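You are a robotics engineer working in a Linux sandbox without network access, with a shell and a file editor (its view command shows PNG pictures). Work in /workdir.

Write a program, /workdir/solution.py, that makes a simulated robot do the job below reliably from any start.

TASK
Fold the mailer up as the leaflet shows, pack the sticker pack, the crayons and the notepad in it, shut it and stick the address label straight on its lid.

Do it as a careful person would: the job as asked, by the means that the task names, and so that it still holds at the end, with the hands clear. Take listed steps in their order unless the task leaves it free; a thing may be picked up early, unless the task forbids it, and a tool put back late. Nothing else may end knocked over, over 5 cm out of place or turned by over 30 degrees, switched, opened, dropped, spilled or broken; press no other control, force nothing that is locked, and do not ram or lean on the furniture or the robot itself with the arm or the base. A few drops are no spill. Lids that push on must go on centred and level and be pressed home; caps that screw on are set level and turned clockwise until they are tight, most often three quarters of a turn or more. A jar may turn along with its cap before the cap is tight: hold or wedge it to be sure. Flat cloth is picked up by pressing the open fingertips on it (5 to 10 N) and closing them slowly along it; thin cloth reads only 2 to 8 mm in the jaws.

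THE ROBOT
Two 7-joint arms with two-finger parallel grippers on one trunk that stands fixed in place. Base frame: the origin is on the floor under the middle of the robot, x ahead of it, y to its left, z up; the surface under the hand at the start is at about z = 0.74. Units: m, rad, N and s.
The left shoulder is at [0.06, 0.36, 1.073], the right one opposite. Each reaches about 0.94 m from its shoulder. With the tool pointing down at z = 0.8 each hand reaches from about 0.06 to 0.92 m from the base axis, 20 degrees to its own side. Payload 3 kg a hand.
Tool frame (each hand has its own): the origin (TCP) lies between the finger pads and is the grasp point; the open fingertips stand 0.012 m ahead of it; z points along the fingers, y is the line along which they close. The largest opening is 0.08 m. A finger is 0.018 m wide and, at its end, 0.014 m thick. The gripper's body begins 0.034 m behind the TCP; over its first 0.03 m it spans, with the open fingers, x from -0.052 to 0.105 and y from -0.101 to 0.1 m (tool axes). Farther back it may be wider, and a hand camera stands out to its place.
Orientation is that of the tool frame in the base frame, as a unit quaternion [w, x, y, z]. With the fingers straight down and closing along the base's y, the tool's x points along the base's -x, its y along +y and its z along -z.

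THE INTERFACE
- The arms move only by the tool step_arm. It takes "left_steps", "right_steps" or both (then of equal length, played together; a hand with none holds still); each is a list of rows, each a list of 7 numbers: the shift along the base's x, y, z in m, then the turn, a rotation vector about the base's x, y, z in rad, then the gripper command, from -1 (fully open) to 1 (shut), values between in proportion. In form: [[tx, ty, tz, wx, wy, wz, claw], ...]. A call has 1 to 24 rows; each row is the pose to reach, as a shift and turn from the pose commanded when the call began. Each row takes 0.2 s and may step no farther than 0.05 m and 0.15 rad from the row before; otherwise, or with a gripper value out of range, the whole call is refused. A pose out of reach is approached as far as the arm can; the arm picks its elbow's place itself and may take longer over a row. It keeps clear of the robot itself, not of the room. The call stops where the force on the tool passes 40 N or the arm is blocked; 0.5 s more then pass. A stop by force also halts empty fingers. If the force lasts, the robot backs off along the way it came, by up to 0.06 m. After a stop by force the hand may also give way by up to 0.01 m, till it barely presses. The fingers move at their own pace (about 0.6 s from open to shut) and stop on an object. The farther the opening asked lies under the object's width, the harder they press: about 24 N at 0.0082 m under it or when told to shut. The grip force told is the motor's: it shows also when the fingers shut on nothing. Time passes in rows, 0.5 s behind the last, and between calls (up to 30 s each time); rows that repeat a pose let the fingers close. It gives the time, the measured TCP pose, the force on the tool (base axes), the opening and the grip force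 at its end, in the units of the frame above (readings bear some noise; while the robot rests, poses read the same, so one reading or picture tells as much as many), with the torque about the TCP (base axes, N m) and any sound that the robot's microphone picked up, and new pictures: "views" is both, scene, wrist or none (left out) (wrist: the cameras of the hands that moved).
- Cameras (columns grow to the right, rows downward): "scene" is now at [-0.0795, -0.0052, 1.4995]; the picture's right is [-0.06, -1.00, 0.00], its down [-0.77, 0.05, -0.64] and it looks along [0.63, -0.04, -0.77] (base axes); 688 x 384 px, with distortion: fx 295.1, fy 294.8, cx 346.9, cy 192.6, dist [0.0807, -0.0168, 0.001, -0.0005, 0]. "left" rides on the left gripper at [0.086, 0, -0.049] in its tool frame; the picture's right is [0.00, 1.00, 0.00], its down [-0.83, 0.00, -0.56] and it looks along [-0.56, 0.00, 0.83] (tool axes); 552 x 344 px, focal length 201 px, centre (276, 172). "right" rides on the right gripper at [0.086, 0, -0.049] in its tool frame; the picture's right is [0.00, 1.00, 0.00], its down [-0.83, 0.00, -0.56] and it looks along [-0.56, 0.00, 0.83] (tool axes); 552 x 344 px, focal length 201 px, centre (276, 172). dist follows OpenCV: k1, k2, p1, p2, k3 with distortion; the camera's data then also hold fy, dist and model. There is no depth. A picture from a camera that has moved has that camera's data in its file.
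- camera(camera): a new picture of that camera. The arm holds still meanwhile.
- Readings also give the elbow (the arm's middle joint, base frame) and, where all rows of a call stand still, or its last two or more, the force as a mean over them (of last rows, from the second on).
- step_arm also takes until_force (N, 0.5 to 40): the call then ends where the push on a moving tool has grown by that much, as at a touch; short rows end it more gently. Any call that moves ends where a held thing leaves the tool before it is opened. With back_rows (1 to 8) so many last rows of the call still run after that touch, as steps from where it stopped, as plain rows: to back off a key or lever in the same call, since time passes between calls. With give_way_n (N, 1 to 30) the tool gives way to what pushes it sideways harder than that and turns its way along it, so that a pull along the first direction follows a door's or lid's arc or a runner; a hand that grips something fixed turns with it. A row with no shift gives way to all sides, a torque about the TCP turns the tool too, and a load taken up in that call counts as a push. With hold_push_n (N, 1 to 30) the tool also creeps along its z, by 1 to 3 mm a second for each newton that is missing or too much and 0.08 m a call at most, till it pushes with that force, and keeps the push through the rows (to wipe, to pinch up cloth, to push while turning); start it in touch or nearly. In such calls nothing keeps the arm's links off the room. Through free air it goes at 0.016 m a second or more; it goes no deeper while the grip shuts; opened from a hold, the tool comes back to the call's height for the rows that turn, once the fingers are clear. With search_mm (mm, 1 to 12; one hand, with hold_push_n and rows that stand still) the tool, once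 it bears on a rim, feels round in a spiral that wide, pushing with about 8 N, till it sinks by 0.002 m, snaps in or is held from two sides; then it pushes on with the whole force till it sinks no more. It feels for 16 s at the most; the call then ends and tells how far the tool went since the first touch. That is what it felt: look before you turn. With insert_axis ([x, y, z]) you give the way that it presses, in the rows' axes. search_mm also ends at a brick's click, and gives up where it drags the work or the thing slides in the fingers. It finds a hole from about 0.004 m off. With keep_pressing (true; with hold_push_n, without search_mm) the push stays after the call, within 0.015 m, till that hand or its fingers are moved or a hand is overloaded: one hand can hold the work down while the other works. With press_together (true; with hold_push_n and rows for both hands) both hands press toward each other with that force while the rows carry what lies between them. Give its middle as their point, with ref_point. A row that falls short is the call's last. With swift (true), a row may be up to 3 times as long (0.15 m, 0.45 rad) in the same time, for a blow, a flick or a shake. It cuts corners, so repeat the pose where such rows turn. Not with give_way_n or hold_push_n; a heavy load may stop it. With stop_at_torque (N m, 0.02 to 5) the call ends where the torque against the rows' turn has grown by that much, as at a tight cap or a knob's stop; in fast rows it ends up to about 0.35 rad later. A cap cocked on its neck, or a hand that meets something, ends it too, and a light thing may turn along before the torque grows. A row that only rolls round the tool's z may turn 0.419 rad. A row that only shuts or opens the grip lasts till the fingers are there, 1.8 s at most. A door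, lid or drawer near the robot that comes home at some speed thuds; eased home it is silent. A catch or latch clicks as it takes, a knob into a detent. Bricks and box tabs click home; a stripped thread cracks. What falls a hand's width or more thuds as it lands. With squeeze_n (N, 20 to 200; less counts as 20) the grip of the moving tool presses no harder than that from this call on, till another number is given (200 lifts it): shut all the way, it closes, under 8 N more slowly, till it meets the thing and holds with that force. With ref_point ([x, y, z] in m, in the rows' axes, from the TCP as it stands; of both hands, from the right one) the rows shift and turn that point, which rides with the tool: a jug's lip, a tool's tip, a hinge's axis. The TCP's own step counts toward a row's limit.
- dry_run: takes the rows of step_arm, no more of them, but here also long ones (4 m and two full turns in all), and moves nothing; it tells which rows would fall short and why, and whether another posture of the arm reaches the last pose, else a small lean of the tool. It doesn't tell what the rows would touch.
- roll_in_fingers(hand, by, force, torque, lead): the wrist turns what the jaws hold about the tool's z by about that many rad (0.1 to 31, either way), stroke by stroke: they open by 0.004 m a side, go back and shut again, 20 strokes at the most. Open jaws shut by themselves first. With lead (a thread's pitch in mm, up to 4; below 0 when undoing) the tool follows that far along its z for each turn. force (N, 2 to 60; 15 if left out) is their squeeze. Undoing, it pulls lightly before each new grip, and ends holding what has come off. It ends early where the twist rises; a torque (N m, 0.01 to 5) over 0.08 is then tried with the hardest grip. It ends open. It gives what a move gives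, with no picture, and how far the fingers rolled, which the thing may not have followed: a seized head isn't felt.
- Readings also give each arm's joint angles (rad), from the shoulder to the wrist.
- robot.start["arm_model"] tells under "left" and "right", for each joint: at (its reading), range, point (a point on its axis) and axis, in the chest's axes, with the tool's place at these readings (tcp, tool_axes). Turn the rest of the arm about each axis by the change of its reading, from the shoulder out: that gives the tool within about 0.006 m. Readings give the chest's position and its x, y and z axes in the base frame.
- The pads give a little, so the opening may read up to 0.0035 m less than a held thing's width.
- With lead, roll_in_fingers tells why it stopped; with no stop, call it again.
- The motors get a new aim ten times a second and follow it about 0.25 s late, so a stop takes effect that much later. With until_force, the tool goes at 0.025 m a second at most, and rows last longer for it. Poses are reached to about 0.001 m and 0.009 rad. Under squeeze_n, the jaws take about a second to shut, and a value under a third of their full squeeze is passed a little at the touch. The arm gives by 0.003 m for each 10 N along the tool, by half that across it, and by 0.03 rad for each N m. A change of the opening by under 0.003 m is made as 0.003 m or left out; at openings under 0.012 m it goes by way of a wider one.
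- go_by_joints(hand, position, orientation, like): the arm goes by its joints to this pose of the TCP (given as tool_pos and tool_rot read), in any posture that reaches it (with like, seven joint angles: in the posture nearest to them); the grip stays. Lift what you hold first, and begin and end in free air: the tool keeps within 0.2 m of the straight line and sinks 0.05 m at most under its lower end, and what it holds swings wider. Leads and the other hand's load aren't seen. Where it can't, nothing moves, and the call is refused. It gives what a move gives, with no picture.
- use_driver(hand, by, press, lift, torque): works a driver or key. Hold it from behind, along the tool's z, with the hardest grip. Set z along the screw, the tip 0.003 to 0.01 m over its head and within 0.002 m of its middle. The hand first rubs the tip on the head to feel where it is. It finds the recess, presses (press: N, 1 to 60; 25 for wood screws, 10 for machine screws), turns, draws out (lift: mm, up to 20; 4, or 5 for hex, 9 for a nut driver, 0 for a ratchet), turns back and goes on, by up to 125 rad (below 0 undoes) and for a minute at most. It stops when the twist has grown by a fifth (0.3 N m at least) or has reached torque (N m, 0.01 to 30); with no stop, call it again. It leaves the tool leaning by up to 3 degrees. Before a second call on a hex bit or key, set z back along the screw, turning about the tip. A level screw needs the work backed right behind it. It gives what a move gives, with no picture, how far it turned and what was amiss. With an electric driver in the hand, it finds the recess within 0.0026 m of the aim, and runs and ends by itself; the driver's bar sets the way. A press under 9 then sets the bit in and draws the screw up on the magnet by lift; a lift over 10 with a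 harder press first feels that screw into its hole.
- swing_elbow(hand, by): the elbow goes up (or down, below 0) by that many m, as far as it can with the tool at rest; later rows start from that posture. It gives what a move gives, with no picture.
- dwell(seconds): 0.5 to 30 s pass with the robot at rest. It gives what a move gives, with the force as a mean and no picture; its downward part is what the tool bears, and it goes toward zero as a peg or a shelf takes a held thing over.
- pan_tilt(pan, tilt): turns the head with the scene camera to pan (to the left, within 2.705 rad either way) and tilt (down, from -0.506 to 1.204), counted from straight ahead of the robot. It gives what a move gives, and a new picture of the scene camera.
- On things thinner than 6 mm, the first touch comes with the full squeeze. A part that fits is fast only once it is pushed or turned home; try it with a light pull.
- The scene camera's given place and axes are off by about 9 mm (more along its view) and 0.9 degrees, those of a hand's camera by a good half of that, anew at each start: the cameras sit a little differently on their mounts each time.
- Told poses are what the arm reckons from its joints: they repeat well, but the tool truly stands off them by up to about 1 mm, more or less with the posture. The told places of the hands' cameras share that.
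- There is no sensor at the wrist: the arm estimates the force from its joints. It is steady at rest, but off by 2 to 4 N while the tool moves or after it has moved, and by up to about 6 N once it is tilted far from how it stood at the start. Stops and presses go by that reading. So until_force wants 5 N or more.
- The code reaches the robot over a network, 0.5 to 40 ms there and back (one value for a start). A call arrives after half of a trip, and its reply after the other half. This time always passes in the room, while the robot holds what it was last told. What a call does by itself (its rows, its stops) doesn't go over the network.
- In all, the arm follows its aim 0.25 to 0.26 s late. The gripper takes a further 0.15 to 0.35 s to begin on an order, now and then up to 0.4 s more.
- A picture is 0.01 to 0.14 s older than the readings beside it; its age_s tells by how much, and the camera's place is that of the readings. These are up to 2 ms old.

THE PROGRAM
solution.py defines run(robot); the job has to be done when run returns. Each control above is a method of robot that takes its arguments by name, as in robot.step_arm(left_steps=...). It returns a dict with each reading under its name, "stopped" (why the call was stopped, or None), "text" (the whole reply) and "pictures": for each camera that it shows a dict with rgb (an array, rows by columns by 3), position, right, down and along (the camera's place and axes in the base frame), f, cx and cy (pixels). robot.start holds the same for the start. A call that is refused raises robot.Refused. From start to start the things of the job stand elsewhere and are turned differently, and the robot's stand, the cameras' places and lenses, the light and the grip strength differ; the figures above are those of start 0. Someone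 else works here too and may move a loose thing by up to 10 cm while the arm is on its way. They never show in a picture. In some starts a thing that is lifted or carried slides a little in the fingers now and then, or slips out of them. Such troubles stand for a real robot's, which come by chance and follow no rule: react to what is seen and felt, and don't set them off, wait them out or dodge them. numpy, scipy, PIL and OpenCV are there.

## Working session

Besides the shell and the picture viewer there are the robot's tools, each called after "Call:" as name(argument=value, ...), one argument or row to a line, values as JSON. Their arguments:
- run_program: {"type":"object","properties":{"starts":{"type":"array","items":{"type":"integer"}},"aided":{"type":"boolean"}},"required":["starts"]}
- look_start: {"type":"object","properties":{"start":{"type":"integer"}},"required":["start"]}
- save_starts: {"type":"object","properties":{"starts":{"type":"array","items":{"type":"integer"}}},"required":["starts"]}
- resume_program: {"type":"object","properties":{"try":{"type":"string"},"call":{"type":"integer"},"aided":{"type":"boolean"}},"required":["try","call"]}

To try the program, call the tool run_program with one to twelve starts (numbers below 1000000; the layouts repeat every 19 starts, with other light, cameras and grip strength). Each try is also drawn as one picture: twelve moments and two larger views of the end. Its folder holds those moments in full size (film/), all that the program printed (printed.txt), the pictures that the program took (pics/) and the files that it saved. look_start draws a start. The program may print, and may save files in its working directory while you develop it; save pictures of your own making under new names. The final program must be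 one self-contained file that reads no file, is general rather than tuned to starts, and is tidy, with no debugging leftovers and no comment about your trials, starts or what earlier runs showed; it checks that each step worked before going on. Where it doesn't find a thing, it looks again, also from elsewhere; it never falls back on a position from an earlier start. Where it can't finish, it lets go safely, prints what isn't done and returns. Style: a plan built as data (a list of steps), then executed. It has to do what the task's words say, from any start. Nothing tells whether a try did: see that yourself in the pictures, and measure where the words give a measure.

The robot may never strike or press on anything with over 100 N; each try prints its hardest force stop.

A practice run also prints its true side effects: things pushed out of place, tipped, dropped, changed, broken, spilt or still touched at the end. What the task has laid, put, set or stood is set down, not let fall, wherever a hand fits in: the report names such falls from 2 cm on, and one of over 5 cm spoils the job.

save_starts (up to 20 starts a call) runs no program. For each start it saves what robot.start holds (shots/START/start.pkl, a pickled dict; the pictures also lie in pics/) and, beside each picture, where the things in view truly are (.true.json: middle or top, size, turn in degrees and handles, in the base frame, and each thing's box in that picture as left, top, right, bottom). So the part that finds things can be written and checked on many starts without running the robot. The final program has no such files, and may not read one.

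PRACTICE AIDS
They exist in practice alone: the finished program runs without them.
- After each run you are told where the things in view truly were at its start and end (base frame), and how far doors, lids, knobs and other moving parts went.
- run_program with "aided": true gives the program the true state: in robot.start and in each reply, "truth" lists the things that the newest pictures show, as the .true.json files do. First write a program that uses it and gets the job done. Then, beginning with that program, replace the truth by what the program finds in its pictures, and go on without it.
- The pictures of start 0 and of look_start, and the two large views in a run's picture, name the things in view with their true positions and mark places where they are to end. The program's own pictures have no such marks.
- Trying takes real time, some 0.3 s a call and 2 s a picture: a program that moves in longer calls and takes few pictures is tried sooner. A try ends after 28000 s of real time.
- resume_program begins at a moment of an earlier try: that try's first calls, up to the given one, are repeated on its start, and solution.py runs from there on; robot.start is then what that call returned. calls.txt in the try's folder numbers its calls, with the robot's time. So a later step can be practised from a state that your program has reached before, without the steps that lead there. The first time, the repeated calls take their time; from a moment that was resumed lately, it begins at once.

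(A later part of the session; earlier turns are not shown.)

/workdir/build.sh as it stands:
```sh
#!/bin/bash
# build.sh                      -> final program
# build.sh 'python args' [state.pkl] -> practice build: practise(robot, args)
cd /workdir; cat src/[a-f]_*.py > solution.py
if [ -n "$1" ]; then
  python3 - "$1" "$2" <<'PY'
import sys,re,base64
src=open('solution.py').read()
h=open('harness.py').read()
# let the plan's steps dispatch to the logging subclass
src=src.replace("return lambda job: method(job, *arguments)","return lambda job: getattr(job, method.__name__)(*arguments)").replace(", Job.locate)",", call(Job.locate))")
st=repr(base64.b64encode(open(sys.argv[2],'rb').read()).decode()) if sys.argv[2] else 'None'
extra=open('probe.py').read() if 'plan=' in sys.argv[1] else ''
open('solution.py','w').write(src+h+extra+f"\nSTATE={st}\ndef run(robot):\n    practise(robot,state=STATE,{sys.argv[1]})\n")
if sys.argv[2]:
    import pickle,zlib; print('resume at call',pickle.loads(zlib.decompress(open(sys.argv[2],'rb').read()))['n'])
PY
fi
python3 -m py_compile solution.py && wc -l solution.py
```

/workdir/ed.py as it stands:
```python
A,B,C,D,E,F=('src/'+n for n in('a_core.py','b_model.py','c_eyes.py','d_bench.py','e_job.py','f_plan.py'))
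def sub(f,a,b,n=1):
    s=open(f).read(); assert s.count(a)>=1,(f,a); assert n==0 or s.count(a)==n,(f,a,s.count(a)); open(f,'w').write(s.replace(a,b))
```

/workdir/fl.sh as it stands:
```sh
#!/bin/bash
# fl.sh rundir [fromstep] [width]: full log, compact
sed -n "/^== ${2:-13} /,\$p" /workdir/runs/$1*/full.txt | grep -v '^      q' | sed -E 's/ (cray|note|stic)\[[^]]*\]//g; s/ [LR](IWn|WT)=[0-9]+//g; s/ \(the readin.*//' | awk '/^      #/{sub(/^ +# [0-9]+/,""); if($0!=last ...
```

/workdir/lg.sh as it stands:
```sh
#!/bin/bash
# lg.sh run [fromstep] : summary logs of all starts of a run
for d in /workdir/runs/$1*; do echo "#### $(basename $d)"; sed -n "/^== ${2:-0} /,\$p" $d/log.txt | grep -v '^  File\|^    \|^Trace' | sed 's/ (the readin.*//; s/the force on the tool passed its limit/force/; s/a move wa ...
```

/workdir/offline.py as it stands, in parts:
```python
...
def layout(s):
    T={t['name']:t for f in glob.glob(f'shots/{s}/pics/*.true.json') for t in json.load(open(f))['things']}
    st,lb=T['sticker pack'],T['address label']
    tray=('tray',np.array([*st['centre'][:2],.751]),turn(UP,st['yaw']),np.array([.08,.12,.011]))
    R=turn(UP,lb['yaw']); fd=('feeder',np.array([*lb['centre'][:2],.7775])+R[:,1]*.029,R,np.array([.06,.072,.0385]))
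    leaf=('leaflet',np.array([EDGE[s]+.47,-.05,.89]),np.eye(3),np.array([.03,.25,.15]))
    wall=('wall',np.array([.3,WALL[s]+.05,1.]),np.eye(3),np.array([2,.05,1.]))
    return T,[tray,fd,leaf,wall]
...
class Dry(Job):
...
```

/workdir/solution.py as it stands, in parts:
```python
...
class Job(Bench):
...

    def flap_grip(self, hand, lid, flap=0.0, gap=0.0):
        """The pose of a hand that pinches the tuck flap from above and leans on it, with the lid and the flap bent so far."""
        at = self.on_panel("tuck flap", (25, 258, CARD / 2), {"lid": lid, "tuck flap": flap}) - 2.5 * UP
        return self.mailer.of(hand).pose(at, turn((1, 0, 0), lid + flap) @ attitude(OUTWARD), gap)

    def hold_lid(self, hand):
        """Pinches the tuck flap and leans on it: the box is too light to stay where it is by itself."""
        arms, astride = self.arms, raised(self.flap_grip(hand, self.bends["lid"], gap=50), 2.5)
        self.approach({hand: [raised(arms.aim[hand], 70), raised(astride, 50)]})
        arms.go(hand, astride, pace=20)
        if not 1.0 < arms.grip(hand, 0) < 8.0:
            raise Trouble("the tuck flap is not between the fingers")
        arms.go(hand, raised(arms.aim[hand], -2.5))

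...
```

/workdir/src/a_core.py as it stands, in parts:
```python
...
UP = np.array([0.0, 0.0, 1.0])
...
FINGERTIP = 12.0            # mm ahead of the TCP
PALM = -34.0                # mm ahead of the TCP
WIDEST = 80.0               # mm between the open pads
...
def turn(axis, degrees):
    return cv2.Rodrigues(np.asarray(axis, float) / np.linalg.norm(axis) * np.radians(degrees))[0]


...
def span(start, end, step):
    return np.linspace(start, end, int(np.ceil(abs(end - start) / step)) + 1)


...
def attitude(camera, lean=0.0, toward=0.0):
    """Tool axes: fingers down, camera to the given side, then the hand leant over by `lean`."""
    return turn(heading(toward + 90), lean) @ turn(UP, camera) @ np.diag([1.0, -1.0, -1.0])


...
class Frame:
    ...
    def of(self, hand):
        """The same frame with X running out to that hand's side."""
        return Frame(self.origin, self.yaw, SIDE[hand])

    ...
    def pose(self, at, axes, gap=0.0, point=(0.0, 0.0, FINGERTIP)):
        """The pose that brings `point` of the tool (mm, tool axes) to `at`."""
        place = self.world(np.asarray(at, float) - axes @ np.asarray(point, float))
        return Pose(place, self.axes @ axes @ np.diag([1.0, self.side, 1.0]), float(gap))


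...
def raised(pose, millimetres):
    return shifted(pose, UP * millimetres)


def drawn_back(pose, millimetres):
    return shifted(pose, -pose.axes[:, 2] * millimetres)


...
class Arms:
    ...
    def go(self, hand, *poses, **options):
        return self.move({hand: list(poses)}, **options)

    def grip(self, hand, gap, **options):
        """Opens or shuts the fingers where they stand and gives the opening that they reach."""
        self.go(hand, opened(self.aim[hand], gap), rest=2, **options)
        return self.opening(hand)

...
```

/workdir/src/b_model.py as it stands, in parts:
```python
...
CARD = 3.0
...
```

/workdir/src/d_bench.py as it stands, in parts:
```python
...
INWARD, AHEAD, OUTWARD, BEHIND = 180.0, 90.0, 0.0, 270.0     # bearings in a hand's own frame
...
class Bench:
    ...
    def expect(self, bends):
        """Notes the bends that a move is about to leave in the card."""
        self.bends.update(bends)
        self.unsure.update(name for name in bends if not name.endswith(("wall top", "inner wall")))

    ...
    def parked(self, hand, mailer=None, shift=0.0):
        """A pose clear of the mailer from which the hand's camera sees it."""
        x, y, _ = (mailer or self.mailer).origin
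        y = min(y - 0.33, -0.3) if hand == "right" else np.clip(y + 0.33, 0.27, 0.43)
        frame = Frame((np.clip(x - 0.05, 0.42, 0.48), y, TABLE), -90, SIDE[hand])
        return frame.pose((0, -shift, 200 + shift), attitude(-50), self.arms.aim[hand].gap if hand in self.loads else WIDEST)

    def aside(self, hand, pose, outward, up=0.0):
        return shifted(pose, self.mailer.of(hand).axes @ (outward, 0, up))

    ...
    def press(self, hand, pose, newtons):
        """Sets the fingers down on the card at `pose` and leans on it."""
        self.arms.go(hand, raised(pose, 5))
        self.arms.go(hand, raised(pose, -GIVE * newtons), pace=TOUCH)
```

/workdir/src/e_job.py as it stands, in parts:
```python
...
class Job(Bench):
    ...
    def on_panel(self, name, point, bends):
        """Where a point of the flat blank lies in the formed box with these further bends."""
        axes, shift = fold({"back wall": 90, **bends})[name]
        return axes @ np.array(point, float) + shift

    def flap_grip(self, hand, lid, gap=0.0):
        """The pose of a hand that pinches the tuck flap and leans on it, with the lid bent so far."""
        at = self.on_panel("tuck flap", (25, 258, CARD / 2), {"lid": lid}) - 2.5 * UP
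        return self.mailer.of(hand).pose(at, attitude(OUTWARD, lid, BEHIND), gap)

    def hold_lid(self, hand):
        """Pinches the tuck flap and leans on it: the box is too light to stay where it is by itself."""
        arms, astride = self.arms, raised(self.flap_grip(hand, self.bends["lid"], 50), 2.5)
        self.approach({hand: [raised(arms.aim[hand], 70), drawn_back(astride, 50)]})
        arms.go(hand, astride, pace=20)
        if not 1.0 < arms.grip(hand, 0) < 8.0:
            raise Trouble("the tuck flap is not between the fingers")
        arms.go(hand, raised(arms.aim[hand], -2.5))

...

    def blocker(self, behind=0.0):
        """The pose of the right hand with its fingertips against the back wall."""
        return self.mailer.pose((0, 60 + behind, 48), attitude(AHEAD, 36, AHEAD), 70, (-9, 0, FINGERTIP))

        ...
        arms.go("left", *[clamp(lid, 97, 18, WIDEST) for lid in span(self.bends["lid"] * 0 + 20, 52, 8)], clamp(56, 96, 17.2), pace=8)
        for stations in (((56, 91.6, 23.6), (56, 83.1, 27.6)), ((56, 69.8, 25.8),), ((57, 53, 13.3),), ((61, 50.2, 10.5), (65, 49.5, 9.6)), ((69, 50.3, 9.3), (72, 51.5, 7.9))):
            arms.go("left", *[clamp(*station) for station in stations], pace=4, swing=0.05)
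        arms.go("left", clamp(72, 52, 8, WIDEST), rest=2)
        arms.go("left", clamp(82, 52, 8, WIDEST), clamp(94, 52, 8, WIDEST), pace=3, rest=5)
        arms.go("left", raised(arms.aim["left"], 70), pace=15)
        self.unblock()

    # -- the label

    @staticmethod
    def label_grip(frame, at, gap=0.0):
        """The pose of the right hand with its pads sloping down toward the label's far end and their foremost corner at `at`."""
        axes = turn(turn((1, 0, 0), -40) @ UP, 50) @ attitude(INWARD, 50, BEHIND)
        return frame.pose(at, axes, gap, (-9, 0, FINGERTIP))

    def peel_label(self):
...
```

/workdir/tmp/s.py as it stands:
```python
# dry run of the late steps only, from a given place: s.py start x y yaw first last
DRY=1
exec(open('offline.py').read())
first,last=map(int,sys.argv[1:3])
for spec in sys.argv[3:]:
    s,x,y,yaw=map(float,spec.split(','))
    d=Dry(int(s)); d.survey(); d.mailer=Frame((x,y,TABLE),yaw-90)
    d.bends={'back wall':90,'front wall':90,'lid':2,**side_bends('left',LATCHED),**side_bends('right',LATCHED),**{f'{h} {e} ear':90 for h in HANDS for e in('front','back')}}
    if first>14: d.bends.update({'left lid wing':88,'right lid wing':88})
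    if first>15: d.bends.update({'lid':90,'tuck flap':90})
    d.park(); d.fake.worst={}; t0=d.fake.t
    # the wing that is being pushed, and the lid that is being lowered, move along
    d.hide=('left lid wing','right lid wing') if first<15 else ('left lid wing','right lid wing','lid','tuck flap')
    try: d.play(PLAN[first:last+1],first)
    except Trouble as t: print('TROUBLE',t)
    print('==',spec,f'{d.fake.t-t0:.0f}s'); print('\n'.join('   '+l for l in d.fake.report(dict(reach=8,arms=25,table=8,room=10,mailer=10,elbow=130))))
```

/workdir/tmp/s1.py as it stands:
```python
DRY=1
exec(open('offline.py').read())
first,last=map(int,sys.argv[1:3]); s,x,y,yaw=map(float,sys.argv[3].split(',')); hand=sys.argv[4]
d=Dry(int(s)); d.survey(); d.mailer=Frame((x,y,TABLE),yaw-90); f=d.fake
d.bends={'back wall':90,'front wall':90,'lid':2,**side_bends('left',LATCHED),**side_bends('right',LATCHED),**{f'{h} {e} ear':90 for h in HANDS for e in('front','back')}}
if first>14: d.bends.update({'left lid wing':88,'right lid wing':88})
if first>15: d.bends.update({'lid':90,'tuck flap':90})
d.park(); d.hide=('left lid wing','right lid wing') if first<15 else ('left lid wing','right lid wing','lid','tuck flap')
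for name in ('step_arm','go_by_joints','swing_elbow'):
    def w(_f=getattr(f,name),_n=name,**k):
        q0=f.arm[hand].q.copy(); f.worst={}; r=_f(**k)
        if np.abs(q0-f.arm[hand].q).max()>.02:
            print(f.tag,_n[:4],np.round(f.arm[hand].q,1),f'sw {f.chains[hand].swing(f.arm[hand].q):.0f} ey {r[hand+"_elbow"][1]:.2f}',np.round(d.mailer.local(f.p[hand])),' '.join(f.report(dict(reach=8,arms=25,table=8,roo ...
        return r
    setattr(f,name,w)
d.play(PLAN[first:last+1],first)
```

```bash
cd /workdir && cat > tmp/ed1.py <<'EOF'
exec(open('ed.py').read())
s=open(E).read()
a=s.index("    def blocker(self"); b=s.index("    # -- the label")
new='''    def blocker(self, aside=0.0, behind=0.0, up=0.0):
        """The pose of the right hand with its fingertips against the back wall."""
        axes = turn((0, 1, 0), 15) @ attitude(AHEAD, 36, AHEAD)
        return self.mailer.pose((30 + aside, 60 + behind, 43 + up), axes, 70, (-9, 0, FINGERTIP))

    def block(self):
        """Sets the right hand behind the box, which would else slide away or tip over."""
        self.arms.go("right", self.blocker(170, 14, 90), self.blocker(110, 14, 45), self.blocker(0, 14, 4))
        self.arms.go("right", self.blocker(), pace=5)

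    def flap_cage(self, flap, gap=WIDEST):
        """The pose of the left hand whose palm pushes the tuck flap's edge toward the lid's hinge, with the flap bent so far."""
        at = self.on_panel("tuck flap", (25, 283, CARD / 2), {"lid": 38 - flap / 4, "tuck flap": flap})
        return self.mailer.of("left").pose(at, attitude(OUTWARD, 41, BEHIND), gap, (0, np.interp(flap, [50, 100], [0, 15]), PALM))

    def crease_flap(self):
        """A push across the tuck flap would only shut the lid, so the flap is pushed end on till its crease buckles."""
        arms = self.arms
        self.hold_lid("left")
        arms.go("left", *[self.flap_grip("left", lid) for lid in span(self.bends["lid"], 38, 5)], pace=8)
        self.expect({"lid": 23, "tuck flap": 58})
        self.block()
        arms.grip("left", 12)
        arms.go("left", drawn_back(self.flap_cage(4, 12), 4), pace=8)
        arms.go("left", drawn_back(self.flap_cage(4, 12), -5), pace=2.5)
        arms.grip("left", WIDEST)
        arms.go("left", *map(self.flap_cage, span(36, 70, 10)), pace=5)
        arms.go("left", *map(self.flap_cage, span(70, 110, 10)), pace=5, rest=2)
        arms.go("left", *map(self.flap_cage, span(110, 60, 15)), pace=15)

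    def lid_clamp(self, lid, radius, lean, gap=60.0):
        """The pose of the left hand whose rear fingertip lies on the lid, `radius` mm from its hinge."""
        at = self.on_panel("lid", (25, 117.1 + radius, 0), {"lid": lid})
        return self.mailer.of("left").pose(at, attitude(OUTWARD, lean, BEHIND), gap, (0, -gap / 2, FINGERTIP))

    def shut_lid(self):
        """One finger lowers the lid while the other keeps the tuck flap bent till it is behind the front wall."""
        arms, clamp = self.arms, self.lid_clamp
        self.crease_flap()
        arms.go("left", clamp(24, 106, 38, WIDEST), clamp(40, 103, 32, WIDEST), pace=10)
        self.expect({"lid": 88, "tuck flap": 90})
        arms.go("left", clamp(52, 97, 27), pace=8, rest=2)
        for stations in (((53, 89.5, 33), (54, 77, 31)), ((56, 60, 17),), ((65, 54.5, 12),), ((72, 56, 10),)):
            arms.go("left", *[clamp(*station) for station in stations], pace=4, swing=0.05)
        arms.go("left", clamp(72, 56, 12, WIDEST), rest=2)
        arms.go("left", clamp(82, 56, 14, WIDEST), clamp(94, 56, 16, WIDEST), pace=3, rest=5)
        arms.go("left", drawn_back(arms.aim["left"], 70), pace=15)
        arms.go("right", self.blocker(0, 14, 4), self.blocker(110, 14, 45), self.blocker(170, 14, 90))

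'''
open(E,'w').write(s[:a]+new+s[b:])
EOF
python3 tmp/ed1.py && sed -i 's/EDGE\[s\]+.47,-.05,.89/LEAF[s]+.05,-.05,.89/; s/^WALL=/LEAF=[.77,.93,.73,.8,.76,.68,.78,.75,.79,.72,.84,.81,.84,.89,.69,.69,.72,.74,.84]\nWALL=/' offline.py && python3 tmp/s.py 15 15 0,0.475,0,0 && ./build.sh "first=13,last=15,watch={'crease_flap':('scene',),'shut_lid':('scene',)},tries=1" runs/056_start0/state13.pkl
```

```text
== 0,0.475,0,0 54s
   15: arms 13 (slab/slab)
resume at call 377
1583 solution.py
```

Call:
resume_program(
  try="runs/056_start0",
  call=377,
  aided=true,
)

```text
start 0: the program ran to its end; ended at 610 s after 90 calls; force stops 1, the hardest at 43 N; side effects: mailer flap is still touched; picture: runs/062_start0/film.png
truly, at the start (base frame, m): mailer middle [0.471, -0.109, 0.741], turned -103.0 degrees; sticker pack middle [0.639, 0.254, 0.752], turned -17.0 degrees; mailer inside top [0.475, -0.11, 0.743], turned -103.0 degrees; crayons middle [0.662, 0.329, 0.753], turned -15.0 degrees; notepad middle [0.616, 0.176, 0.752], turned -18.0 degrees; address label middle [0.531, -0.439, 0.815], turned -89.0 degrees; order tray middle [0.64, 0.255, 0.745], turned -17.0 degrees; mailer left inner wall middle [0.516, 0.078, 0.741], turned to 0.0 degrees (shut 90.0, open 0.0); mailer right wall top middle [0.434, -0.264, 0.741], turned to 0.0 degrees (shut 90.0, open 0.0); mailer right outer wall middle [0.441, -0.233, 0.741], turned to -0.0 degrees (shut 90.0, open 0.0); mailer right back ear middle [0.527, -0.247, 0.741], turned to 0.0 degrees (shut 90.0, open 0.0); mailer right inner wall middle [0.426, -0.295, 0.741], turned to 0.0 degrees (shut 90.0, open 0.0); mailer left wall top middle [0.508, 0.047, 0.741], turned to 0.0 degrees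 (shut 90.0, open 0.0); mailer right front ear middle [0.358, -0.206, 0.741], turned to -0.0 degrees (shut 90.0, open 0.0); mailer right lid wing middle [0.616, -0.255, 0.741], turned to 0.0 degrees (shut 90.0, open 0.0); label feeder middle [0.572, -0.438, 0.777], turned -89.0 degrees
truly, at the end (base frame, m): mailer middle [0.474, -0.001, 0.746], turned -89.0 degrees; sticker pack middle [0.479, -0.039, 0.755], turned 0.0 degrees; mailer inside top [0.478, -0.001, 0.747], turned -89.0 degrees; crayons middle [0.477, 0.039, 0.756], turned 1.0 degrees; notepad middle [0.479, -0.041, 0.772], turned 1.0 degrees; address label middle [0.531, -0.439, 0.815], turned -89.0 degrees; mailer back wall middle [0.535, 0.0, 0.771], turned to 89.3 degrees (shut 90.0, open 0.0); mailer tuck flap middle [0.495, 0.0, 0.933], turned to 0.9 degrees (shut 90.0, open 0.0); mailer lid middle [0.52, 0.0, 0.854], turned to 22.7 degrees (shut 90.0, open 0.0); mailer left lid wing middle [0.498, 0.087, 0.849], turned to 90.1 degrees (shut 90.0, open 0.0); mailer right lid wing middle [0.501, -0.088, 0.849], turned to 88.1 degrees (shut 90.0, open 0.0); mailer right inner wall middle [0.478, -0.092, 0.776], turned to 95.4 degrees (shut 90.0, open 0.0); mailer right wall top middle [0.48, -0.096, 0.804], turned to 83.9 degrees (shut 90.0, open 0.0); mailer right outer wall middle [0.478, -0.099, 0.775], turned to 89.5 degrees (shut 90.0, open 0.0); mailer left wall top middle [0.477, 0.095, 0.804], turned to 82.2 degrees (shut 90.0, open 0.0); mailer front wall middle [0.417, -0.002, 0.779], turned to 90.0 degrees (shut 90.0, open 0.0)
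truly, parts that move: mailer left inner wall turns from 90 (shut) to 0 (open) degrees: 0 at the start, 0 to 97 on the way, 97 at the end; mailer right wall top turns from 90 (shut) to 0 (open) degrees: 0 at the start, 0 to 83.9 on the way, 83.9 at the end; mailer right outer wall turns from 90 (shut) to 0 (open) degrees: -0 at the start, -0 to 89.6 on the way, 89.5 at the end; mailer right back ear turns from 90 (shut) to 0 (open) degrees: 0 at the start, 0 to 0 on the way, 0 at the end; mailer right inner wall turns from 90 (shut) to 0 (open) degrees: 0 at the start, 0 to 95.5 on the way, 95.4 at the end; mailer left wall top turns from 90 (shut) to 0 (open) degrees: 0 at the start, 0 to 82.3 on the way, 82.2 at the end; mailer right front ear turns from 90 (shut) to 0 (open) degrees: -0 at the start, -0 to -0 on the way, -0 at the end; mailer right lid wing turns from 90 (shut) to 0 (open) degrees: 0 at the start, -1.2 to 167.7 on the way, 88.1 at the end
shut the lid: a move was stopped: stopped in row 5 (left hand): the force on the tool passed its limit at 43 N (the readings are from after the stop); the commanded pose is now the measured one
```

```bash
cd /workdir && ./lg.sh 062 13 | head -12; ./fl.sh 062 15 200
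```

```text
#### 062_start0
== 13 fold in the left wing (call 377, t=0)
  #400 t=545 at 0.474,0.000,0 [0.95] LLW:23 BW:87 L:15 || M[-1,-0,1 y-0.3 t0] cray[-39,3,12 y-90 t0] LIWn=97 LLW=90 LWT=82 RIWn=96 RWT=84 note[41,3,28 y-90 t0] stic[39,4,11 y-90 t0]
  FALSE ALARM the left lid wing stands at only 23 degrees
== 14 fold in the right wing (call 400, t=545)
  #426 t=578 at 0.475,0.000,1 [0.94] RLW:24 BW:88 L:13 || M[-1,0,1 y0.4 t0] cray[-39,3,12 y-90 t0] LIWn=97 LLW=90 LWT=82 RIWn=96 RLW=88 RWT=84 note[40,2,28 y89 t0] stic[39,3,11 y89 t0]
  FALSE ALARM the right lid wing stands at only 24 degrees
== 15 shut the lid (call 426, t=578)
464 t=608 crease_flap:1297 l -24,-0,148 F -8,-10,29 o80.0 | r 30,72,39 F -1,8,-3 o70.7  
466 t=610 crease_flap:1298 l -23,8,151 F -2,-0,6 o80.0 | r 30,74,40 F -0,-0,-0 o70.7 stopped in row 5 (left hand): force at 43 N
  TROUBLE stopped in row 5 (left hand): force at 43 N
END call 467 t=610 ['shut the lid']

== 15 shut the lid (call 426, t=578)
427 t=580 approach:804 l -178,-16,258 F -0,-1,-1 o64.8 | r 329,-54,200 F 2,1,-1 o79.7  
428 t=581 approach:804 l -24,16,246 F 0,-0,-1 o49.9 | r 330,-54,200 F 1,1,-0 o79.7  
432 t=582 hold_lid:1247 l -25,27,197 F 0,0,0 o49.9 | r 329,-54,200 F 2,1,-0 o79.7    ## M[-1,0,1 y0.4 t0] LLW=90 L=10 RLW=88
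434 t=584 hold_lid:1248 l -25,27,197 F -0,1,1 o2.8 g24 | r 329,-54,200 F 2,1,-0 o79.7    ## M[-1,0,1 y0.4 t0] LLW=90 L=12 RLW=88
436 t=585 hold_lid:1250 l -25,27,197 F -1,0,5 o2.8 g24 | r 329,-54,200 F 2,1,-1 o79.7  
438 t=588 crease_flap:1290 l -24,-29,171 F -2,-4,8 o2.8 g24 | r 329,-54,200 F 2,1,-0 o79.7    ## M[0,0,1 y0.4 t0] LLW=90 L=36 RLW=88
440 t=589 block:1278 l -24,-29,171 F -1,-5,8 o2.8 g24 | r 311,-35,189 F 2,0,-0 o79.7    ## M[0,0,1 y0.4 t0] LLW=90 L=37 RLW=88
442 t=590 block:1278 l -24,-29,171 F -0,-4,7 o2.8 g24 | r 292,-15,179 F 1,-1,-1 o79.7  
444 t=592 block:1278 l -24,-29,170 F -1,-4,7 o2.8 g24 | r 273,4,169 F 1,-0,-0 o76.6    ## M[0,1,1 y0.4 t0] LLW=90 L=37 RLW=88
446 t=593 block:1278 l -24,-28,170 F 0,-3,6 o2.8 g24 | r 255,23,158 F 0,-0,-0 o73.8  
448 t=594 block:1278 l -24,-28,170 F 0,-2,5 o2.8 g24 | r 236,42,148 F 0,0,-1 o73.8  
450 t=596 block:1278 l -24,-28,170 F -1,-2,5 o2.8 g24 | r 217,62,138 F 1,-1,-1 o70.7  
452 t=598 block:1278 l -24,-28,170 F 1,-2,5 o2.8 g24 | r 28,81,42 F -0,-0,-2 o70.7  
454 t=599 block:1279 l -24,-29,170 F -1,-3,6 o2.8 g24 | r 29,69,39 F -0,3,-2 o70.7  
456 t=602 crease_flap:1293 l -24,-29,171 F -1,1,0 o11.8 | r 29,67,38 F -1,-1,-2 o70.7    ## M[0,-1,2 y0.4 t0] LLW=90 L=34 RLW=88
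458 t=602 crease_flap:1294 l -25,-16,159 F 0,0,3 o11.8 | r 29,67,38 F -1,-1,-2 o70.7    ## M[0,-1,1 y0.4 t0] LLW=90 L=33 RLW=88
460 t=604 crease_flap:1295 l -25,-13,155 F -1,-6,11 o12.1 | r 29,68,38 F -0,2,-2 o70.7    ## M[0,-1,2 y0.4 t0] LLW=90 L=35 RLW=88
462 t=606 crease_flap:1296 l -25,-13,156 F -1,0,1 o80.0 | r 29,68,38 F -1,-0,-2 o70.7    ## M[0,-1,1 y0.4 t0] LLW=90 L=20 RLW=88
464 t=608 crease_flap:1297 l -24,-0,148 F -8,-10,29 o80.0 | r 30,72,39 F -1,8,-3 o70.7    ## M[0,-1,7 y0.4 t5] LLW=90 L=25 RLW=88 TF=6
466 t=610 crease_flap:1298 l -23,8,151 F -2,-0,6 o80.0 | r 30,74,40 F -0,-0,-0 o70.7 stopped in row 5 (left hand): the force on the tool passed its limit at 43 N  ## M[1,-1,6 y0.4 t4] LLW=90 L=23 RLW=
  TROUBLE a move was stopped: stopped in row 5 (left hand): the force on the tool passed its limit at 43 N
END call 467 t=610 ['shut the lid']
```

```bash
cd /workdir && cat > tmp/clamp.py <<'EOF'
exec(open('offline.py').read())
d=Dry(0); G=60
for lid,flap,along,up in [(10,52,51.3,18),(10,70,51.3,17),(10,85,51.3,15),(10,100,51.3,11),(10,108,51.3,5),(10,112,45,0),(56,112,45,0),(61,113,42,0),(65,112,37,0),(69,109,32,0),(72,105,27,0)]:
    b={'lid':lid,'tuck flap':flap}; front=d.on_panel('tuck flap',(0,231.7+along,0),b); hinge=d.on_panel('lid',(0,117.1,0),b); run=turn((1,0,0),lid)[:,2]
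    o=front-hinge; r=o@run-np.sqrt(G*G+up*up-(o@o-(o@run)**2)); c=hinge+r*run-front
    lean=np.degrees(np.arctan2(c[2],c[1])+np.arctan2(up,G)); y=turn((1,0,0),lean)[:,1]; q=hinge+r*run
    print(lid,flap,f'r {r:.1f} lean {lean:.1f} tilt {lean-lid:.1f}','front tip',np.round((q-G*y)[1:]),'outer corner',np.round((q-(G+14)*y)[1:]),'flap tip',np.round(d.on_panel('tuck flap',(0,283,0),b)[1:]))
EOF
python3 tmp/clamp.py
```

```text
10 52 r 100.0 lean -22.4 tilt -32.4 front tip [-12. 181.] outer corner [-25. 187.] flap tip [ -5. 198.]
10 70 r 95.2 lean -12.1 tilt -22.1 front tip [-15. 166.] outer corner [-28. 169.] flap tip [-11. 183.]
10 85 r 87.8 lean -7.9 tilt -17.9 front tip [-14. 155.] outer corner [-28. 157.] flap tip [-12. 169.]
10 100 r 75.7 lean -10.6 tilt -20.6 front tip [-12. 146.] outer corner [-25. 148.] flap tip [-10. 156.]
10 108 r 67.8 lean -17.8 tilt -27.8 front tip [ -8. 145.] outer corner [-22. 149.] flap tip [ -7. 150.]
10 112 r 58.1 lean -33.1 tilt -43.1 front tip [  0. 150.] outer corner [-12. 158.] flap tip [ -5. 147.]
56 112 r 58.1 lean 12.9 tilt -43.1 front tip [-47.  80.] outer corner [-60.  77.] flap tip [-48.  74.]
61 113 r 55.5 lean 13.8 tilt -47.2 front tip [-47.  74.] outer corner [-61.  70.] flap tip [-48.  64.]
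65 112 r 54.4 lean 12.3 tilt -52.7 front tip [-48.  71.] outer corner [-62.  68.] flap tip [-49.  57.]
69 109 r 55.0 lean 11.5 tilt -57.5 front tip [-51.  69.] outer corner [-64.  66.] flap tip [-51.  49.]
72 105 r 56.0 lean 9.8 tilt -62.2 front tip [-53.  68.] outer corner [-67.  66.] flap tip [-54.  44.]
```

```bash
cd /workdir && cp src/e_job.py tmp/e_job_062.py && cat > tmp/ed1.py <<'EOF'
exec(open('ed.py').read())
s=open(E).read()
a=s.index("    def blocker(self"); b=s.index("    # -- the label")
new='''    def flap_cage(self, flap):
        """The pose of the open left hand with the tuck flap's edge in the corner between its palm and its front finger."""
        at = self.on_panel("tuck flap", (35, 283, CARD / 2), {"lid": -14, "tuck flap": flap})
        return self.mailer.of("left").pose(at, attitude(OUTWARD, flap / 4 - 17, BEHIND), 66, (0, 31, PALM))

    def crease_flap(self):
        """Starts the tuck flap's bend in a pinch and then pushes it end on: a push across it would only shut the lid."""
        arms, lid = self.arms, self.bends["lid"]
        self.expect({"lid": 0, "tuck flap": 58})
        arms.go("left", *[self.flap_grip("left", lid - share * (lid + 14), 38 * share) for share in span(0, 1, 0.2)], pace=8)
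        arms.grip("left", 66)
        arms.go("left", raised(self.flap_cage(12), 8), pace=10)
        arms.go("left", *map(self.flap_cage, span(12, 60, 12)), pace=4)
        arms.go("left", *map(self.flap_cage, span(60, 110, 12)), pace=5, rest=2)
        arms.go("left", *map(self.flap_cage, span(110, 56, 15)), pace=15)

    def lid_clamp(self, lid, radius, tilt, gap=60.0):
        """The pose of the left hand, tilted against the lid, whose rear fingertip lies on it `radius` mm from its hinge."""
        at = self.on_panel("lid", (35, 117.1 + radius, 0), {"lid": lid})
        return self.mailer.of("left").pose(at, attitude(OUTWARD, lid - tilt, BEHIND), gap, (0, -gap / 2, FINGERTIP))

    def shut_lid(self):
        """One finger lowers the lid while the other keeps the tuck flap bent till it is behind the front wall."""
        arms, clamp = self.arms, self.lid_clamp
        holder = self.mailer.pose((42, -28, 36), attitude(BEHIND, 35, BEHIND), point=(9, 0, FINGERTIP))
        beside = self.aside("right", holder, 130, 75)
        arms.go("right", beside, raised(holder, 45))
        self.press("right", holder, 16)
        self.hold_lid("left")
        self.crease_flap()
        arms.go("left", clamp(10, 100, 32), pace=10)
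        for stations in (((95, 22), (88, 18), (76, 21)), ((68, 28), (58, 43))):
            arms.go("left", *[clamp(10, *station) for station in stations], pace=5, swing=0.07)
        self.expect({"lid": 88, "tuck flap": 90})
        arms.go("right", raised(holder, 5), drawn_back(holder, 55), beside, self.parked("right"))
        arms.go("left", *[clamp(lid, 58, 43) for lid in span(10, 56, 8)], pace=8, swing=0.07)
        arms.go("left", clamp(65, 54.5, 53), pace=4, swing=0.05)
        arms.go("left", clamp(72, 56, 62), pace=4, swing=0.05)
        arms.go("left", clamp(72, 56, 62, WIDEST), rest=2)
        arms.go("left", clamp(82, 56, 72, WIDEST), clamp(94, 56, 84, WIDEST), pace=3, rest=5)
        arms.go("left", drawn_back(arms.aim["left"], 70), pace=15)

'''
open(E,'w').write(s[:a]+new+s[b:])
sub(E,'''    def flap_grip(self, hand, lid, gap=0.0):
        """The pose of a hand that pinches the tuck flap and leans on it, with the lid bent so far."""
        at = self.on_panel("tuck flap", (25, 258, CARD / 2), {"lid": lid}) - 2.5 * UP
        return self.mailer.of(hand).pose(at, attitude(OUTWARD, lid, BEHIND), gap)''','''    def flap_grip(self, hand, lid, flap=0.0, gap=0.0):
        """The pose of a hand that pinches the tuck flap, with the lid and the flap bent so far."""
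        at = self.on_panel("tuck flap", (25, 258, CARD / 2), {"lid": lid, "tuck flap": flap})
        return self.mailer.of(hand).pose(at, attitude(OUTWARD, lid + flap, BEHIND), gap)''')
sub(E,'raised(self.flap_grip(hand, self.bends["lid"], 50), 2.5)','self.flap_grip(hand, self.bends["lid"], gap=50)')
EOF
python3 tmp/ed1.py && python3 tmp/s.py 15 15 0,0.475,0,0 0,0.42,0,0 && python3 tmp/s1.py 15 15 0,0.475,0,0 right && python3 tmp/s1.py 15 15 0,0.475,0,0 left
```

```text
== 0,0.475,0,0 57s
   15: reach 6 (r j3), arms 23 (slab/slab), mailer 4 (r slab/m front wall)
== 0,0.42,0,0 61s
   15: reach 0 (r j4), arms 23 (slab/slab), mailer 4 (r slab/m front wall)
15 step [ 0.2 -0.3  0.1  2.9 -0.1  0.3 -0.1] sw -1 ey -0.36 [271. -42. 179.] 15: reach 7 (r j4)
15 step [-1.1 -0.3  1.4  2.9 -0.7 -0.2  0.9] sw -15 ey -0.26 [212. -33. 147.] 15: reach 7 (r j4)
15 step [-1.3 -0.7  2.1  2.6 -0.3 -0.2  1.3] sw -33 ey -0.12 [ 42. -28.  95.] 
15 swin [-1.4 -0.6  2.4  2.4  1.3 -0.2 -0.2] sw -24 ey -0.11 [ 42. -28.  95.] 
15 step [-1.7 -0.6  2.8  2.4  1.1 -0.4  0. ] sw -14 ey -0.12 [ 42. -28.  55.] 15: reach 6 (r j3)
15 step [-1.7 -0.7  2.7  2.5  0.9 -0.3  0.2] sw -18 ey -0.11 [ 42. -28.  45.] 15: reach 7 (r j3), mailer 4 (r slab/m front wall)
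15 swin [-1.7 -0.7  2.8  2.4  1.  -0.4  0.1] sw -14 ey -0.11 [ 42. -28.  45.] 
15 step [-0.8 -0.4  1.5  2.8  1.2  0.1 -0.7] sw -21 ey -0.23 [232. -36. 158.] 15: reach 7 (r j6)
15 swin [-0.6 -0.2  1.1  2.9  0.4 -0.  -0.1] sw -11 ey -0.28 [232. -36. 158.] 
15 step [-0.4 -0.4  0.6  2.9  0.4  0.5 -0.6] sw -13 ey -0.30 [291. -45. 190.] 15: reach 7 (r j4)
15 step [-0.4 -0.4  0.5  2.8  0.3  0.7 -0.8] sw -12 ey -0.30 [330. -50. 211.] 
15 step [ 0.2 -0.3  0.2  2.5  0.   0.9 -0.7] sw -3 ey 0.35 [-194.   -5.  273.] 
15 step [ 0.3  0.1  0.3  2.2 -0.   0.9 -0.9] sw 1 ey 0.31 [-59.  40. 264.] 
15 step [ 0.3  0.1  0.3  2.1 -0.1  0.9 -0.9] sw 3 ey 0.30 [-25.  51. 262.] 
15 step [ 0.3  0.2  0.3  2.1 -0.1  0.8 -0.9] sw 4 ey 0.29 [-25.  53. 212.] 
15 step [ 0.5  0.2  0.1  2.3 -0.7  0.4 -0.4] sw 2 ey 0.29 [-25.  71. 205.] 
15 step [ 0.3  0.4  0.3  2.  -0.1  0.9 -0.9] sw 6 ey 0.28 [-32.  97. 194.] 
15 step [ 0.3  0.5  0.3  1.7 -0.   1.1 -1. ] sw 8 ey 0.28 [-35. 110. 189.] 
15 step [ 0.3  0.4  0.3  2.  -0.1  0.8 -0.9] sw 6 ey 0.28 [-35.  79. 171.] 
15 step [ 0.4  0.4  0.2  2.2 -0.4  0.5 -0.7] sw 4 ey 0.27 [-35.  72. 137.] 15: arms 23 (slab/slab)
15 step [ 0.3  0.4  0.3  2.  -0.1  0.8 -0.9] sw 6 ey 0.28 [-35.  81. 173.] 15: arms 23 (slab/slab)
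15 step [ 0.2  0.4  0.4  2.   0.1  1.1 -1. ] sw 8 ey 0.29 [-35.  19. 180.] 
15 step [ 0.3  0.3  0.4  2.1 -0.   0.9 -1. ] sw 6 ey 0.28 [-35.  20. 152.] 
15 step [ 0.2  0.6  0.4  1.8  0.1  1.3 -1. ] sw 11 ey 0.28 [-35.  31. 143.] 
15 step [ 0.3  0.3  0.3  2.2 -0.   0.8 -0.9] sw 7 ey 0.28 [-35.   1. 125.] 
15 step [ 0.6  0.3  0.1  2.4 -0.6  0.3 -0.4] sw 1 ey 0.26 [-35. -21.  98.] 
15 step [ 0.6  0.3  0.1  2.4 -0.6  0.3 -0.4] sw 1 ey 0.26 [-35. -22.  89.] 
15 step [ 0.5  0.3  0.1  2.4 -0.5  0.3 -0.4] sw 2 ey 0.26 [-35. -26.  84.] 
15 step [ 0.6  0.3  0.1  2.4 -0.5  0.3 -0.4] sw 2 ey 0.26 [-35. -36.  83.] 
15 step [ 0.6  0.4  0.1  2.4 -0.6  0.2 -0.3] sw 1 ey 0.25 [-35. -39.  61.] 
15 step [ 0.5  0.2  0.2  2.5 -0.4  0.4 -0.5] sw 2 ey 0.28 [-35. -51. 130.] 
15>locate go_b [ 0.1 -0.5 -0.2  2.7 -0.1  0.9 -0.7] sw 6 ey 0.38 [-380.  -50.  262.] 
15>locate step [ 0.2 -0.4 -0.1  2.8 -0.1  0.7 -0.6] sw 3 ey 0.38 [-330.  -50.  212.] 
```

```bash
cd /workdir && cat > tmp/ed1.py <<'EOF'
exec(open('ed.py').read())
sub(E,'''        holder = self.mailer.pose((42, -28, 36), attitude(BEHIND, 35, BEHIND), point=(9, 0, FINGERTIP))
        beside = self.aside("right", holder, 130, 75)
        arms.go("right", beside, raised(holder, 45))
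''','''        holder = self.mailer.pose((50, -59, 60), attitude(BEHIND, 17, BEHIND), 26)
        beside = self.mailer.pose((170, -85, 130), attitude(BEHIND), 26)
        arms.go("right", beside, drawn_back(holder, 35))
''')
sub(E,'raised(holder, 5), drawn_back(holder, 55), beside, self.parked("right"))','drawn_back(holder, 35), beside, self.parked("right"))')
EOF
python3 tmp/ed1.py && python3 tmp/s.py 15 15 0,0.475,0,0 0,0.42,0,0 0,0.42,0.1,0 0,0.55,-0.1,0 && python3 tmp/s1.py 15 15 0,0.43,0,0 right
```

```text
== 0,0.475,0,0 50s
   15: arms 16 (slab/slab)
== 0,0.42,0,0 50s
   15: reach 5 (r j7), arms 16 (slab/slab)
== 0,0.42,0.1,0 49s
   15: arms 8 (bar/j7)
== 0,0.55,-0.1,0 50s
   15: arms 16 (slab/slab), room 1 (l slab/leaflet)
15 step [ 0.3 -0.3  0.1  2.9  0.   0.6 -0. ] sw -1 ey -0.36 [250. -48. 176.] 15: reach 8 (r j4)
15 step [ 0.1  0.   0.6  2.8 -0.8  0.2  1.4] sw 1 ey -0.31 [ 80. -76. 113.] 15: reach 7 (r j4)
15 step [ 0.2  0.1  0.5  2.6 -1.1  0.3  1.8] sw 4 ey -0.30 [ 50. -73. 104.] 
15 step [ 0.2  0.3  0.4  2.6 -1.3  0.3  1.9] sw 7 ey -0.29 [ 50. -63.  76.] 
15 step [ 0.3  0.3  0.4  2.6 -1.3  0.3  2. ] sw 6 ey -0.28 [ 50. -63.  66.] 15: reach 7 (r j7)
15 step [ 0.2 -0.3  0.2  2.9  0.1  0.5  0.1] sw -4 ey -0.35 [224. -60. 165.] 15: reach 7 (r j4)
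15 step [ 0.2 -0.4  0.   2.8  0.   0.7 -0.4] sw -0 ey -0.37 [304. -23. 200.] 15: reach 8 (r j4)
15 step [ 0.1 -0.4 -0.1  2.8 -0.   0.7 -0.6] sw 1 ey -0.37 [330. -10. 211.] 
```

```bash
cd /workdir && cat > tmp/ed1.py <<'EOF'
exec(open('ed.py').read())
sub(E,'pose((50, -59, 60), attitude(BEHIND, 17, BEHIND), 26)','pose((68, -59, 60), attitude(BEHIND, 12, BEHIND))')
sub(E,'pose((170, -85, 130), attitude(BEHIND), 26)','pose((190, -70, 130), attitude(BEHIND))')
sub(E,'"tuck flap", (35, 283','"tuck flap", (45, 283')
sub(E,'"lid", (35, 117.1 + radius','"lid", (45, 117.1 + radius')
sub(E,'"tuck flap", (25, 258','"tuck flap", (40, 258')
sub(E,'clamp(10, ','clamp(7, ',2)
sub(E,'span(10, 56, 8)','span(7, 56, 8)')
EOF
python3 tmp/ed1.py && python3 tmp/s.py 13 15 0,0.475,0,0 0,0.42,0,0 0,0.44,0.06,0 0,0.44,-0.08,0 && python3 tmp/s1.py 15 15 0,0.43,0,0 right;  ./build.sh "first=15,last=15,watch={'crease_flap':('scene',),'shut_lid':('scene',)},tries=1" runs/062_start0/state15.pkl
```

```text
== 0,0.475,0,0 99s
   13: mailer 6 (l slab/m tuck flap)
   14: mailer 6 (r slab/m tuck flap)
   15: arms 13 (slab/slab), mailer -1 (l slab/m tuck flap)
== 0,0.42,0,0 101s
   13: mailer 6 (l slab/m tuck flap)
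   14: mailer 6 (r slab/m tuck flap)
   15: reach 6 (r j4), arms 13 (slab/slab), mailer -1 (l slab/m tuck flap)
== 0,0.44,0.06,0 102s
   13: mailer 6 (l slab/m tuck flap)
   14: mailer 6 (r slab/m tuck flap)
   15: arms 13 (slab/slab), mailer -1 (l slab/m tuck flap)
== 0,0.44,-0.08,0 101s
   13: mailer 6 (l slab/m tuck flap)
   14: mailer 6 (r slab/m tuck flap)
   15: reach 4 (r j4), arms 13 (slab/slab), mailer -1 (l slab/m tuck flap)
15 step [ 0.3 -0.3  0.   2.9  0.   0.6 -0.1] sw -1 ey -0.36 [260. -40. 176.] 
15 step [ 0.2  0.1  0.4  2.7 -0.8  0.3  1.4] sw 3 ey -0.30 [ 68. -69. 105.] 15: reach 8 (r j4)
15 step [ 0.3  0.2  0.4  2.6 -1.   0.2  1.6] sw 5 ey -0.29 [ 68. -62.  76.] 
15 step [ 0.3  0.3  0.3  2.6 -1.1  0.2  1.7] sw 5 ey -0.29 [ 68. -62.  66.] 
15 step [ 0.1 -0.3  0.2  2.9  0.1  0.6 -0.1] sw -4 ey -0.35 [260. -40. 176.] 15: reach 8 (r j4)
15 step [ 0.1 -0.4  0.   2.8 -0.   0.7 -0.6] sw -0 ey -0.36 [330. -10. 211.] 
resume at call 426
1576 solution.py
```

```bash
cd /workdir && ./build.sh "first=13,last=15,watch={'crease_flap':('scene',),'shut_lid':('scene',)},tries=1" runs/056_start0/state13.pkl
```

```text
resume at call 377
1576 solution.py
```

Call:
resume_program(
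  try="runs/056_start0",
  call=377,
  aided=true,
)

```text
start 0: the program ran to its end; ended at 623 s after 100 calls; force stops 1, the hardest at 41 N; side effects: mailer lid is still touched; mailer flap is still touched; picture: runs/063_start0/film.png
truly, at the start (base frame, m): mailer middle [0.471, -0.109, 0.741], turned -103.0 degrees; sticker pack middle [0.639, 0.254, 0.752], turned -17.0 degrees; mailer inside top [0.475, -0.11, 0.743], turned -103.0 degrees; crayons middle [0.662, 0.329, 0.753], turned -15.0 degrees; notepad middle [0.616, 0.176, 0.752], turned -18.0 degrees; address label middle [0.531, -0.439, 0.815], turned -89.0 degrees; order tray middle [0.64, 0.255, 0.745], turned -17.0 degrees; mailer left inner wall middle [0.516, 0.078, 0.741], turned to 0.0 degrees (shut 90.0, open 0.0); mailer right wall top middle [0.434, -0.264, 0.741], turned to 0.0 degrees (shut 90.0, open 0.0); mailer right outer wall middle [0.441, -0.233, 0.741], turned to -0.0 degrees (shut 90.0, open 0.0); mailer right back ear middle [0.527, -0.247, 0.741], turned to 0.0 degrees (shut 90.0, open 0.0); mailer right inner wall middle [0.426, -0.295, 0.741], turned to 0.0 degrees (shut 90.0, open 0.0); mailer left wall top middle [0.508, 0.047, 0.741], turned to 0.0 degrees (shut 90.0, open 0.0); mailer right front ear middle [0.358, -0.206, 0.741], turned to -0.0 degrees (shut 90.0, open 0.0); mailer right lid wing middle [0.616, -0.255, 0.741], turned to 0.0 degrees (shut 90.0, open 0.0); label feeder middle [0.572, -0.438, 0.777], turned -89.0 degrees
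truly, at the end (base frame, m): mailer middle [0.463, -0.002, 0.753], turned -89.0 degrees; sticker pack middle [0.47, -0.04, 0.761], turned 1.0 degrees; mailer inside top [0.467, -0.002, 0.753], turned -89.0 degrees; crayons middle [0.469, 0.037, 0.762], turned 1.0 degrees; notepad middle [0.472, -0.042, 0.778], turned 1.0 degrees; address label middle [0.531, -0.439, 0.815], turned -89.0 degrees; mailer left lid wing middle [0.477, 0.085, 0.827], turned to 89.9 degrees (shut 90.0, open 0.0); mailer tuck flap middle [0.432, -0.002, 0.875], turned to 64.2 degrees (shut 90.0, open 0.0); mailer lid middle [0.495, -0.001, 0.84], turned to 55.5 degrees (shut 90.0, open 0.0); mailer left wall top middle [0.472, 0.094, 0.81], turned to 82.3 degrees (shut 90.0, open 0.0); mailer left inner wall middle [0.467, 0.09, 0.782], turned to 97.0 degrees (shut 90.0, open 0.0); mailer front wall middle [0.41, -0.003, 0.792], turned to 90.4 degrees (shut 90.0, open 0.0); mailer left outer wall middle [0.466, 0.097, 0.781], turned to 89.6 degrees (shut 90.0, open 0.0); mailer back wall middle [0.527, -0.001, 0.77], turned to 87.8 degrees (shut 90.0, open 0.0); mailer right lid wing middle [0.48, -0.089, 0.827], turned to 88.4 degrees (shut 90.0, open 0.0); mailer right wall top middle [0.476, -0.097, 0.81], turned to 83.9 degrees (shut 90.0, open 0.0)
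truly, parts that move: mailer left inner wall turns from 90 (shut) to 0 (open) degrees: 0 at the start, 0 to 97 on the way, 97 at the end; mailer right wall top turns from 90 (shut) to 0 (open) degrees: 0 at the start, 0 to 83.9 on the way, 83.9 at the end; mailer right outer wall turns from 90 (shut) to 0 (open) degrees: -0 at the start, -0 to 89.6 on the way, 89.6 at the end; mailer right back ear turns from 90 (shut) to 0 (open) degrees: 0 at the start, 0 to 0 on the way, 0 at the end; mailer right inner wall turns from 90 (shut) to 0 (open) degrees: 0 at the start, 0 to 95.5 on the way, 95.4 at the end; mailer left wall top turns from 90 (shut) to 0 (open) degrees: 0 at the start, 0 to 82.3 on the way, 82.3 at the end; mailer right front ear turns from 90 (shut) to 0 (open) degrees: -0 at the start, -0 to -0 on the way, -0 at the end; mailer right lid wing turns from 90 (shut) to 0 (open) degrees: 0 at the start, -1.2 to 167.7 on the way, 88.4 at the end
shut the lid: a move was stopped: stopped in row 2 (left hand): the force on the tool passed its limit at 41 N (the readings are from after the stop); the commanded pose is now the measured one
```

```bash
cd /workdir; ./fl.sh 063 15 200
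```

```text
== 15 shut the lid (call 426, t=578)
427 t=580 shut_lid:1297 l -331,-44,200 F -1,-2,-1 o79.7 | r 260,-62,165 F 2,0,0 o39.7    ## M[-0,0,1 y0.1 t0] bw~91 LLW=90 L=10 RLW=88
429 t=582 shut_lid:1297 l -331,-44,200 F -1,-2,-2 o79.7 | r 68,-67,94 F 1,0,0 o0.0 g19    ## M[-0,0,1 y0.1 t0] LLW=90 L=10 RLW=88
431 t=582 press:934 l -330,-44,200 F -0,-1,-1 o79.7 | r 68,-58,65 F 3,1,1 o0.0 g18  
433 t=584 press:935 l -330,-45,200 F 0,-1,-1 o79.7 | r 68,-59,60 F 6,-0,13 o0.0 g19    ## M[-0,0,1 y0.1 t0] L=10 RLW=88
435 t=586 approach:804 l -185,-16,258 F -0,-0,0 o64.8 | r 68,-58,60 F 5,-1,13 o0.0 g19  
436 t=587 approach:804 l -40,15,245 F -1,0,0 o49.6 | r 68,-58,60 F 5,0,12 o0.0 g18  
440 t=588 hold_lid:1247 l -41,26,196 F -2,-1,0 o49.6 | r 68,-58,60 F 5,-0,13 o0.0 g19    ## M[-0,0,1 y0.1 t0] LLW=90 L=10 RLW=88
442 t=590 hold_lid:1248 l -41,26,197 F -1,0,1 o2.8 g24 | r 68,-58,60 F 6,0,13 o0.0 g19    ## M[-0,0,1 y0.1 t0] LLW=90 L=13 RLW=88
444 t=591 hold_lid:1250 l -41,26,197 F -3,-1,5 o2.8 g24 | r 68,-58,60 F 6,0,13 o0.0 g19  
446 t=594 crease_flap:1280 l -40,75,197 F -0,-2,5 o2.8 g24 | r 67,-58,60 F 5,-0,13 o0.0 g19    ## M[-0,1,1 y-0.9 t0] LLW=90 L=-7 RLW=88 TF=33
448 t=596 crease_flap:1281 l -40,74,197 F 1,1,-0 o65.7 | r 67,-58,60 F 5,1,12 o0.0 g18    ## M[-0,1,1 y-0.9 t0] LLW=90 RLW=88 TF=11
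450 t=598 crease_flap:1282 l -44,97,183 F -0,-3,1 o65.7 | r 67,-58,60 F 4,-0,13 o0.0 g19    ## M[-0,1,1 y-0.9 t0] LLW=90 L=-4 RLW=88 TF=11
452 t=598 crease_flap:1282 l -45,107,179 F 1,0,0 o65.7 | r 67,-58,60 F 4,-0,12 o0.0 g19    ## M[-0,1,1 y-0.9 t0] LLW=90 L=-8 RLW=88 TF=10
454 t=602 crease_flap:1283 l -45,79,163 F -2,-0,7 o65.7 | r 67,-58,60 F 4,1,11 o0.0 g18    ## M[-0,1,1 y-0.9 t0] LLW=90 L=-6 RLW=88 TF=51
456 t=605 crease_flap:1284 l -45,74,127 F -2,-2,3 o65.7 | r 67,-58,60 F 4,0,12 o0.0 g18    ## M[-0,1,1 y-0.9 t0] LLW=90 L=-6 RLW=88 TF=108
458 t=606 crease_flap:1285 l -45,81,162 F 1,-3,2 o65.7 | r 67,-58,60 F 4,-1,12 o0.0 g19    ## M[-0,1,1 y-0.9 t0] LLW=90 L=-6 RLW=88 TF=53
460 t=608 shut_lid:1301 l -45,21,172 F -1,-0,-2 o59.8 | r 67,-58,60 F 4,1,12 o0.0 g19    ## M[-0,1,2 y-0.9 t0] LLW=90 L=6 RLW=88 TF=49
462 t=610 shut_lid:1303 l -45,22,143 F -0,-0,-1 o59.8 | r 67,-58,60 F 4,-0,12 o0.0 g19    ## M[-0,1,1 y-0.9 t0] bw~91 LLW=90 L=6 RLW=88 TF=58
464 t=612 shut_lid:1303 l -44,36,144 F 0,5,16 o65.1 g13 | r 67,-58,60 F 3,-0,12 o0.0 g19    ## M[-0,1,1 y-0.9 t0] LLW=90 L=-5 RLW=88 TF=55
466 t=615 shut_lid:1305 l -44,32,140 F 1,2,9 o61.7 g5 | r 259,-63,165 F -1,-0,-1 o40.0    ## M[-0,-15,1 y0.1 t0] LLW=90 L=-12 RLW=88 TF=66
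468 t=616 shut_lid:1305 l -44,32,140 F 1,2,8 o61.7 g5 | r 330,-56,201 F -0,1,-0 o80.0  
470 t=618 shut_lid:1306 l -44,4,128 F -3,-3,27 o61.7 g5 | r 329,-56,201 F 0,1,-0 o80.0    ## M[1,-14,5 y0.1 t4] LLW=90 L=18 RLW=88 TF=66
472 t=620 shut_lid:1306 l -43,-15,95 F -4,-2,21 o65.4 g14 | r 329,-55,201 F 1,1,-0 o80.0    ## M[1,-12,15 y0.1 t13] LLW=90 L=58 RLW=88 TF=61
474 t=622 shut_lid:1307 l -43,-16,92 F -7,-5,34 o67.9 g23 | r 329,-56,201 F 0,1,-0 o80.0    ## M[1,-13,13 y0.1 t11] BW=84 LLW=90 L=64 RLW=88 TF=56
476 t=623 shut_lid:1308 l -42,-14,97 F -2,1,14 o62.9 g13 | r 330,-55,200 F 1,1,-1 o80.0 stopped in row 2 (left hand): the force on the tool passed its limit at 41 N  ## M[2,-12,13 y0.1 t11] LLW=90 L=5
  TROUBLE a move was stopped: stopped in row 2 (left hand): the force on the tool passed its limit at 41 N
END call 477 t=623 ['shut the lid']
```

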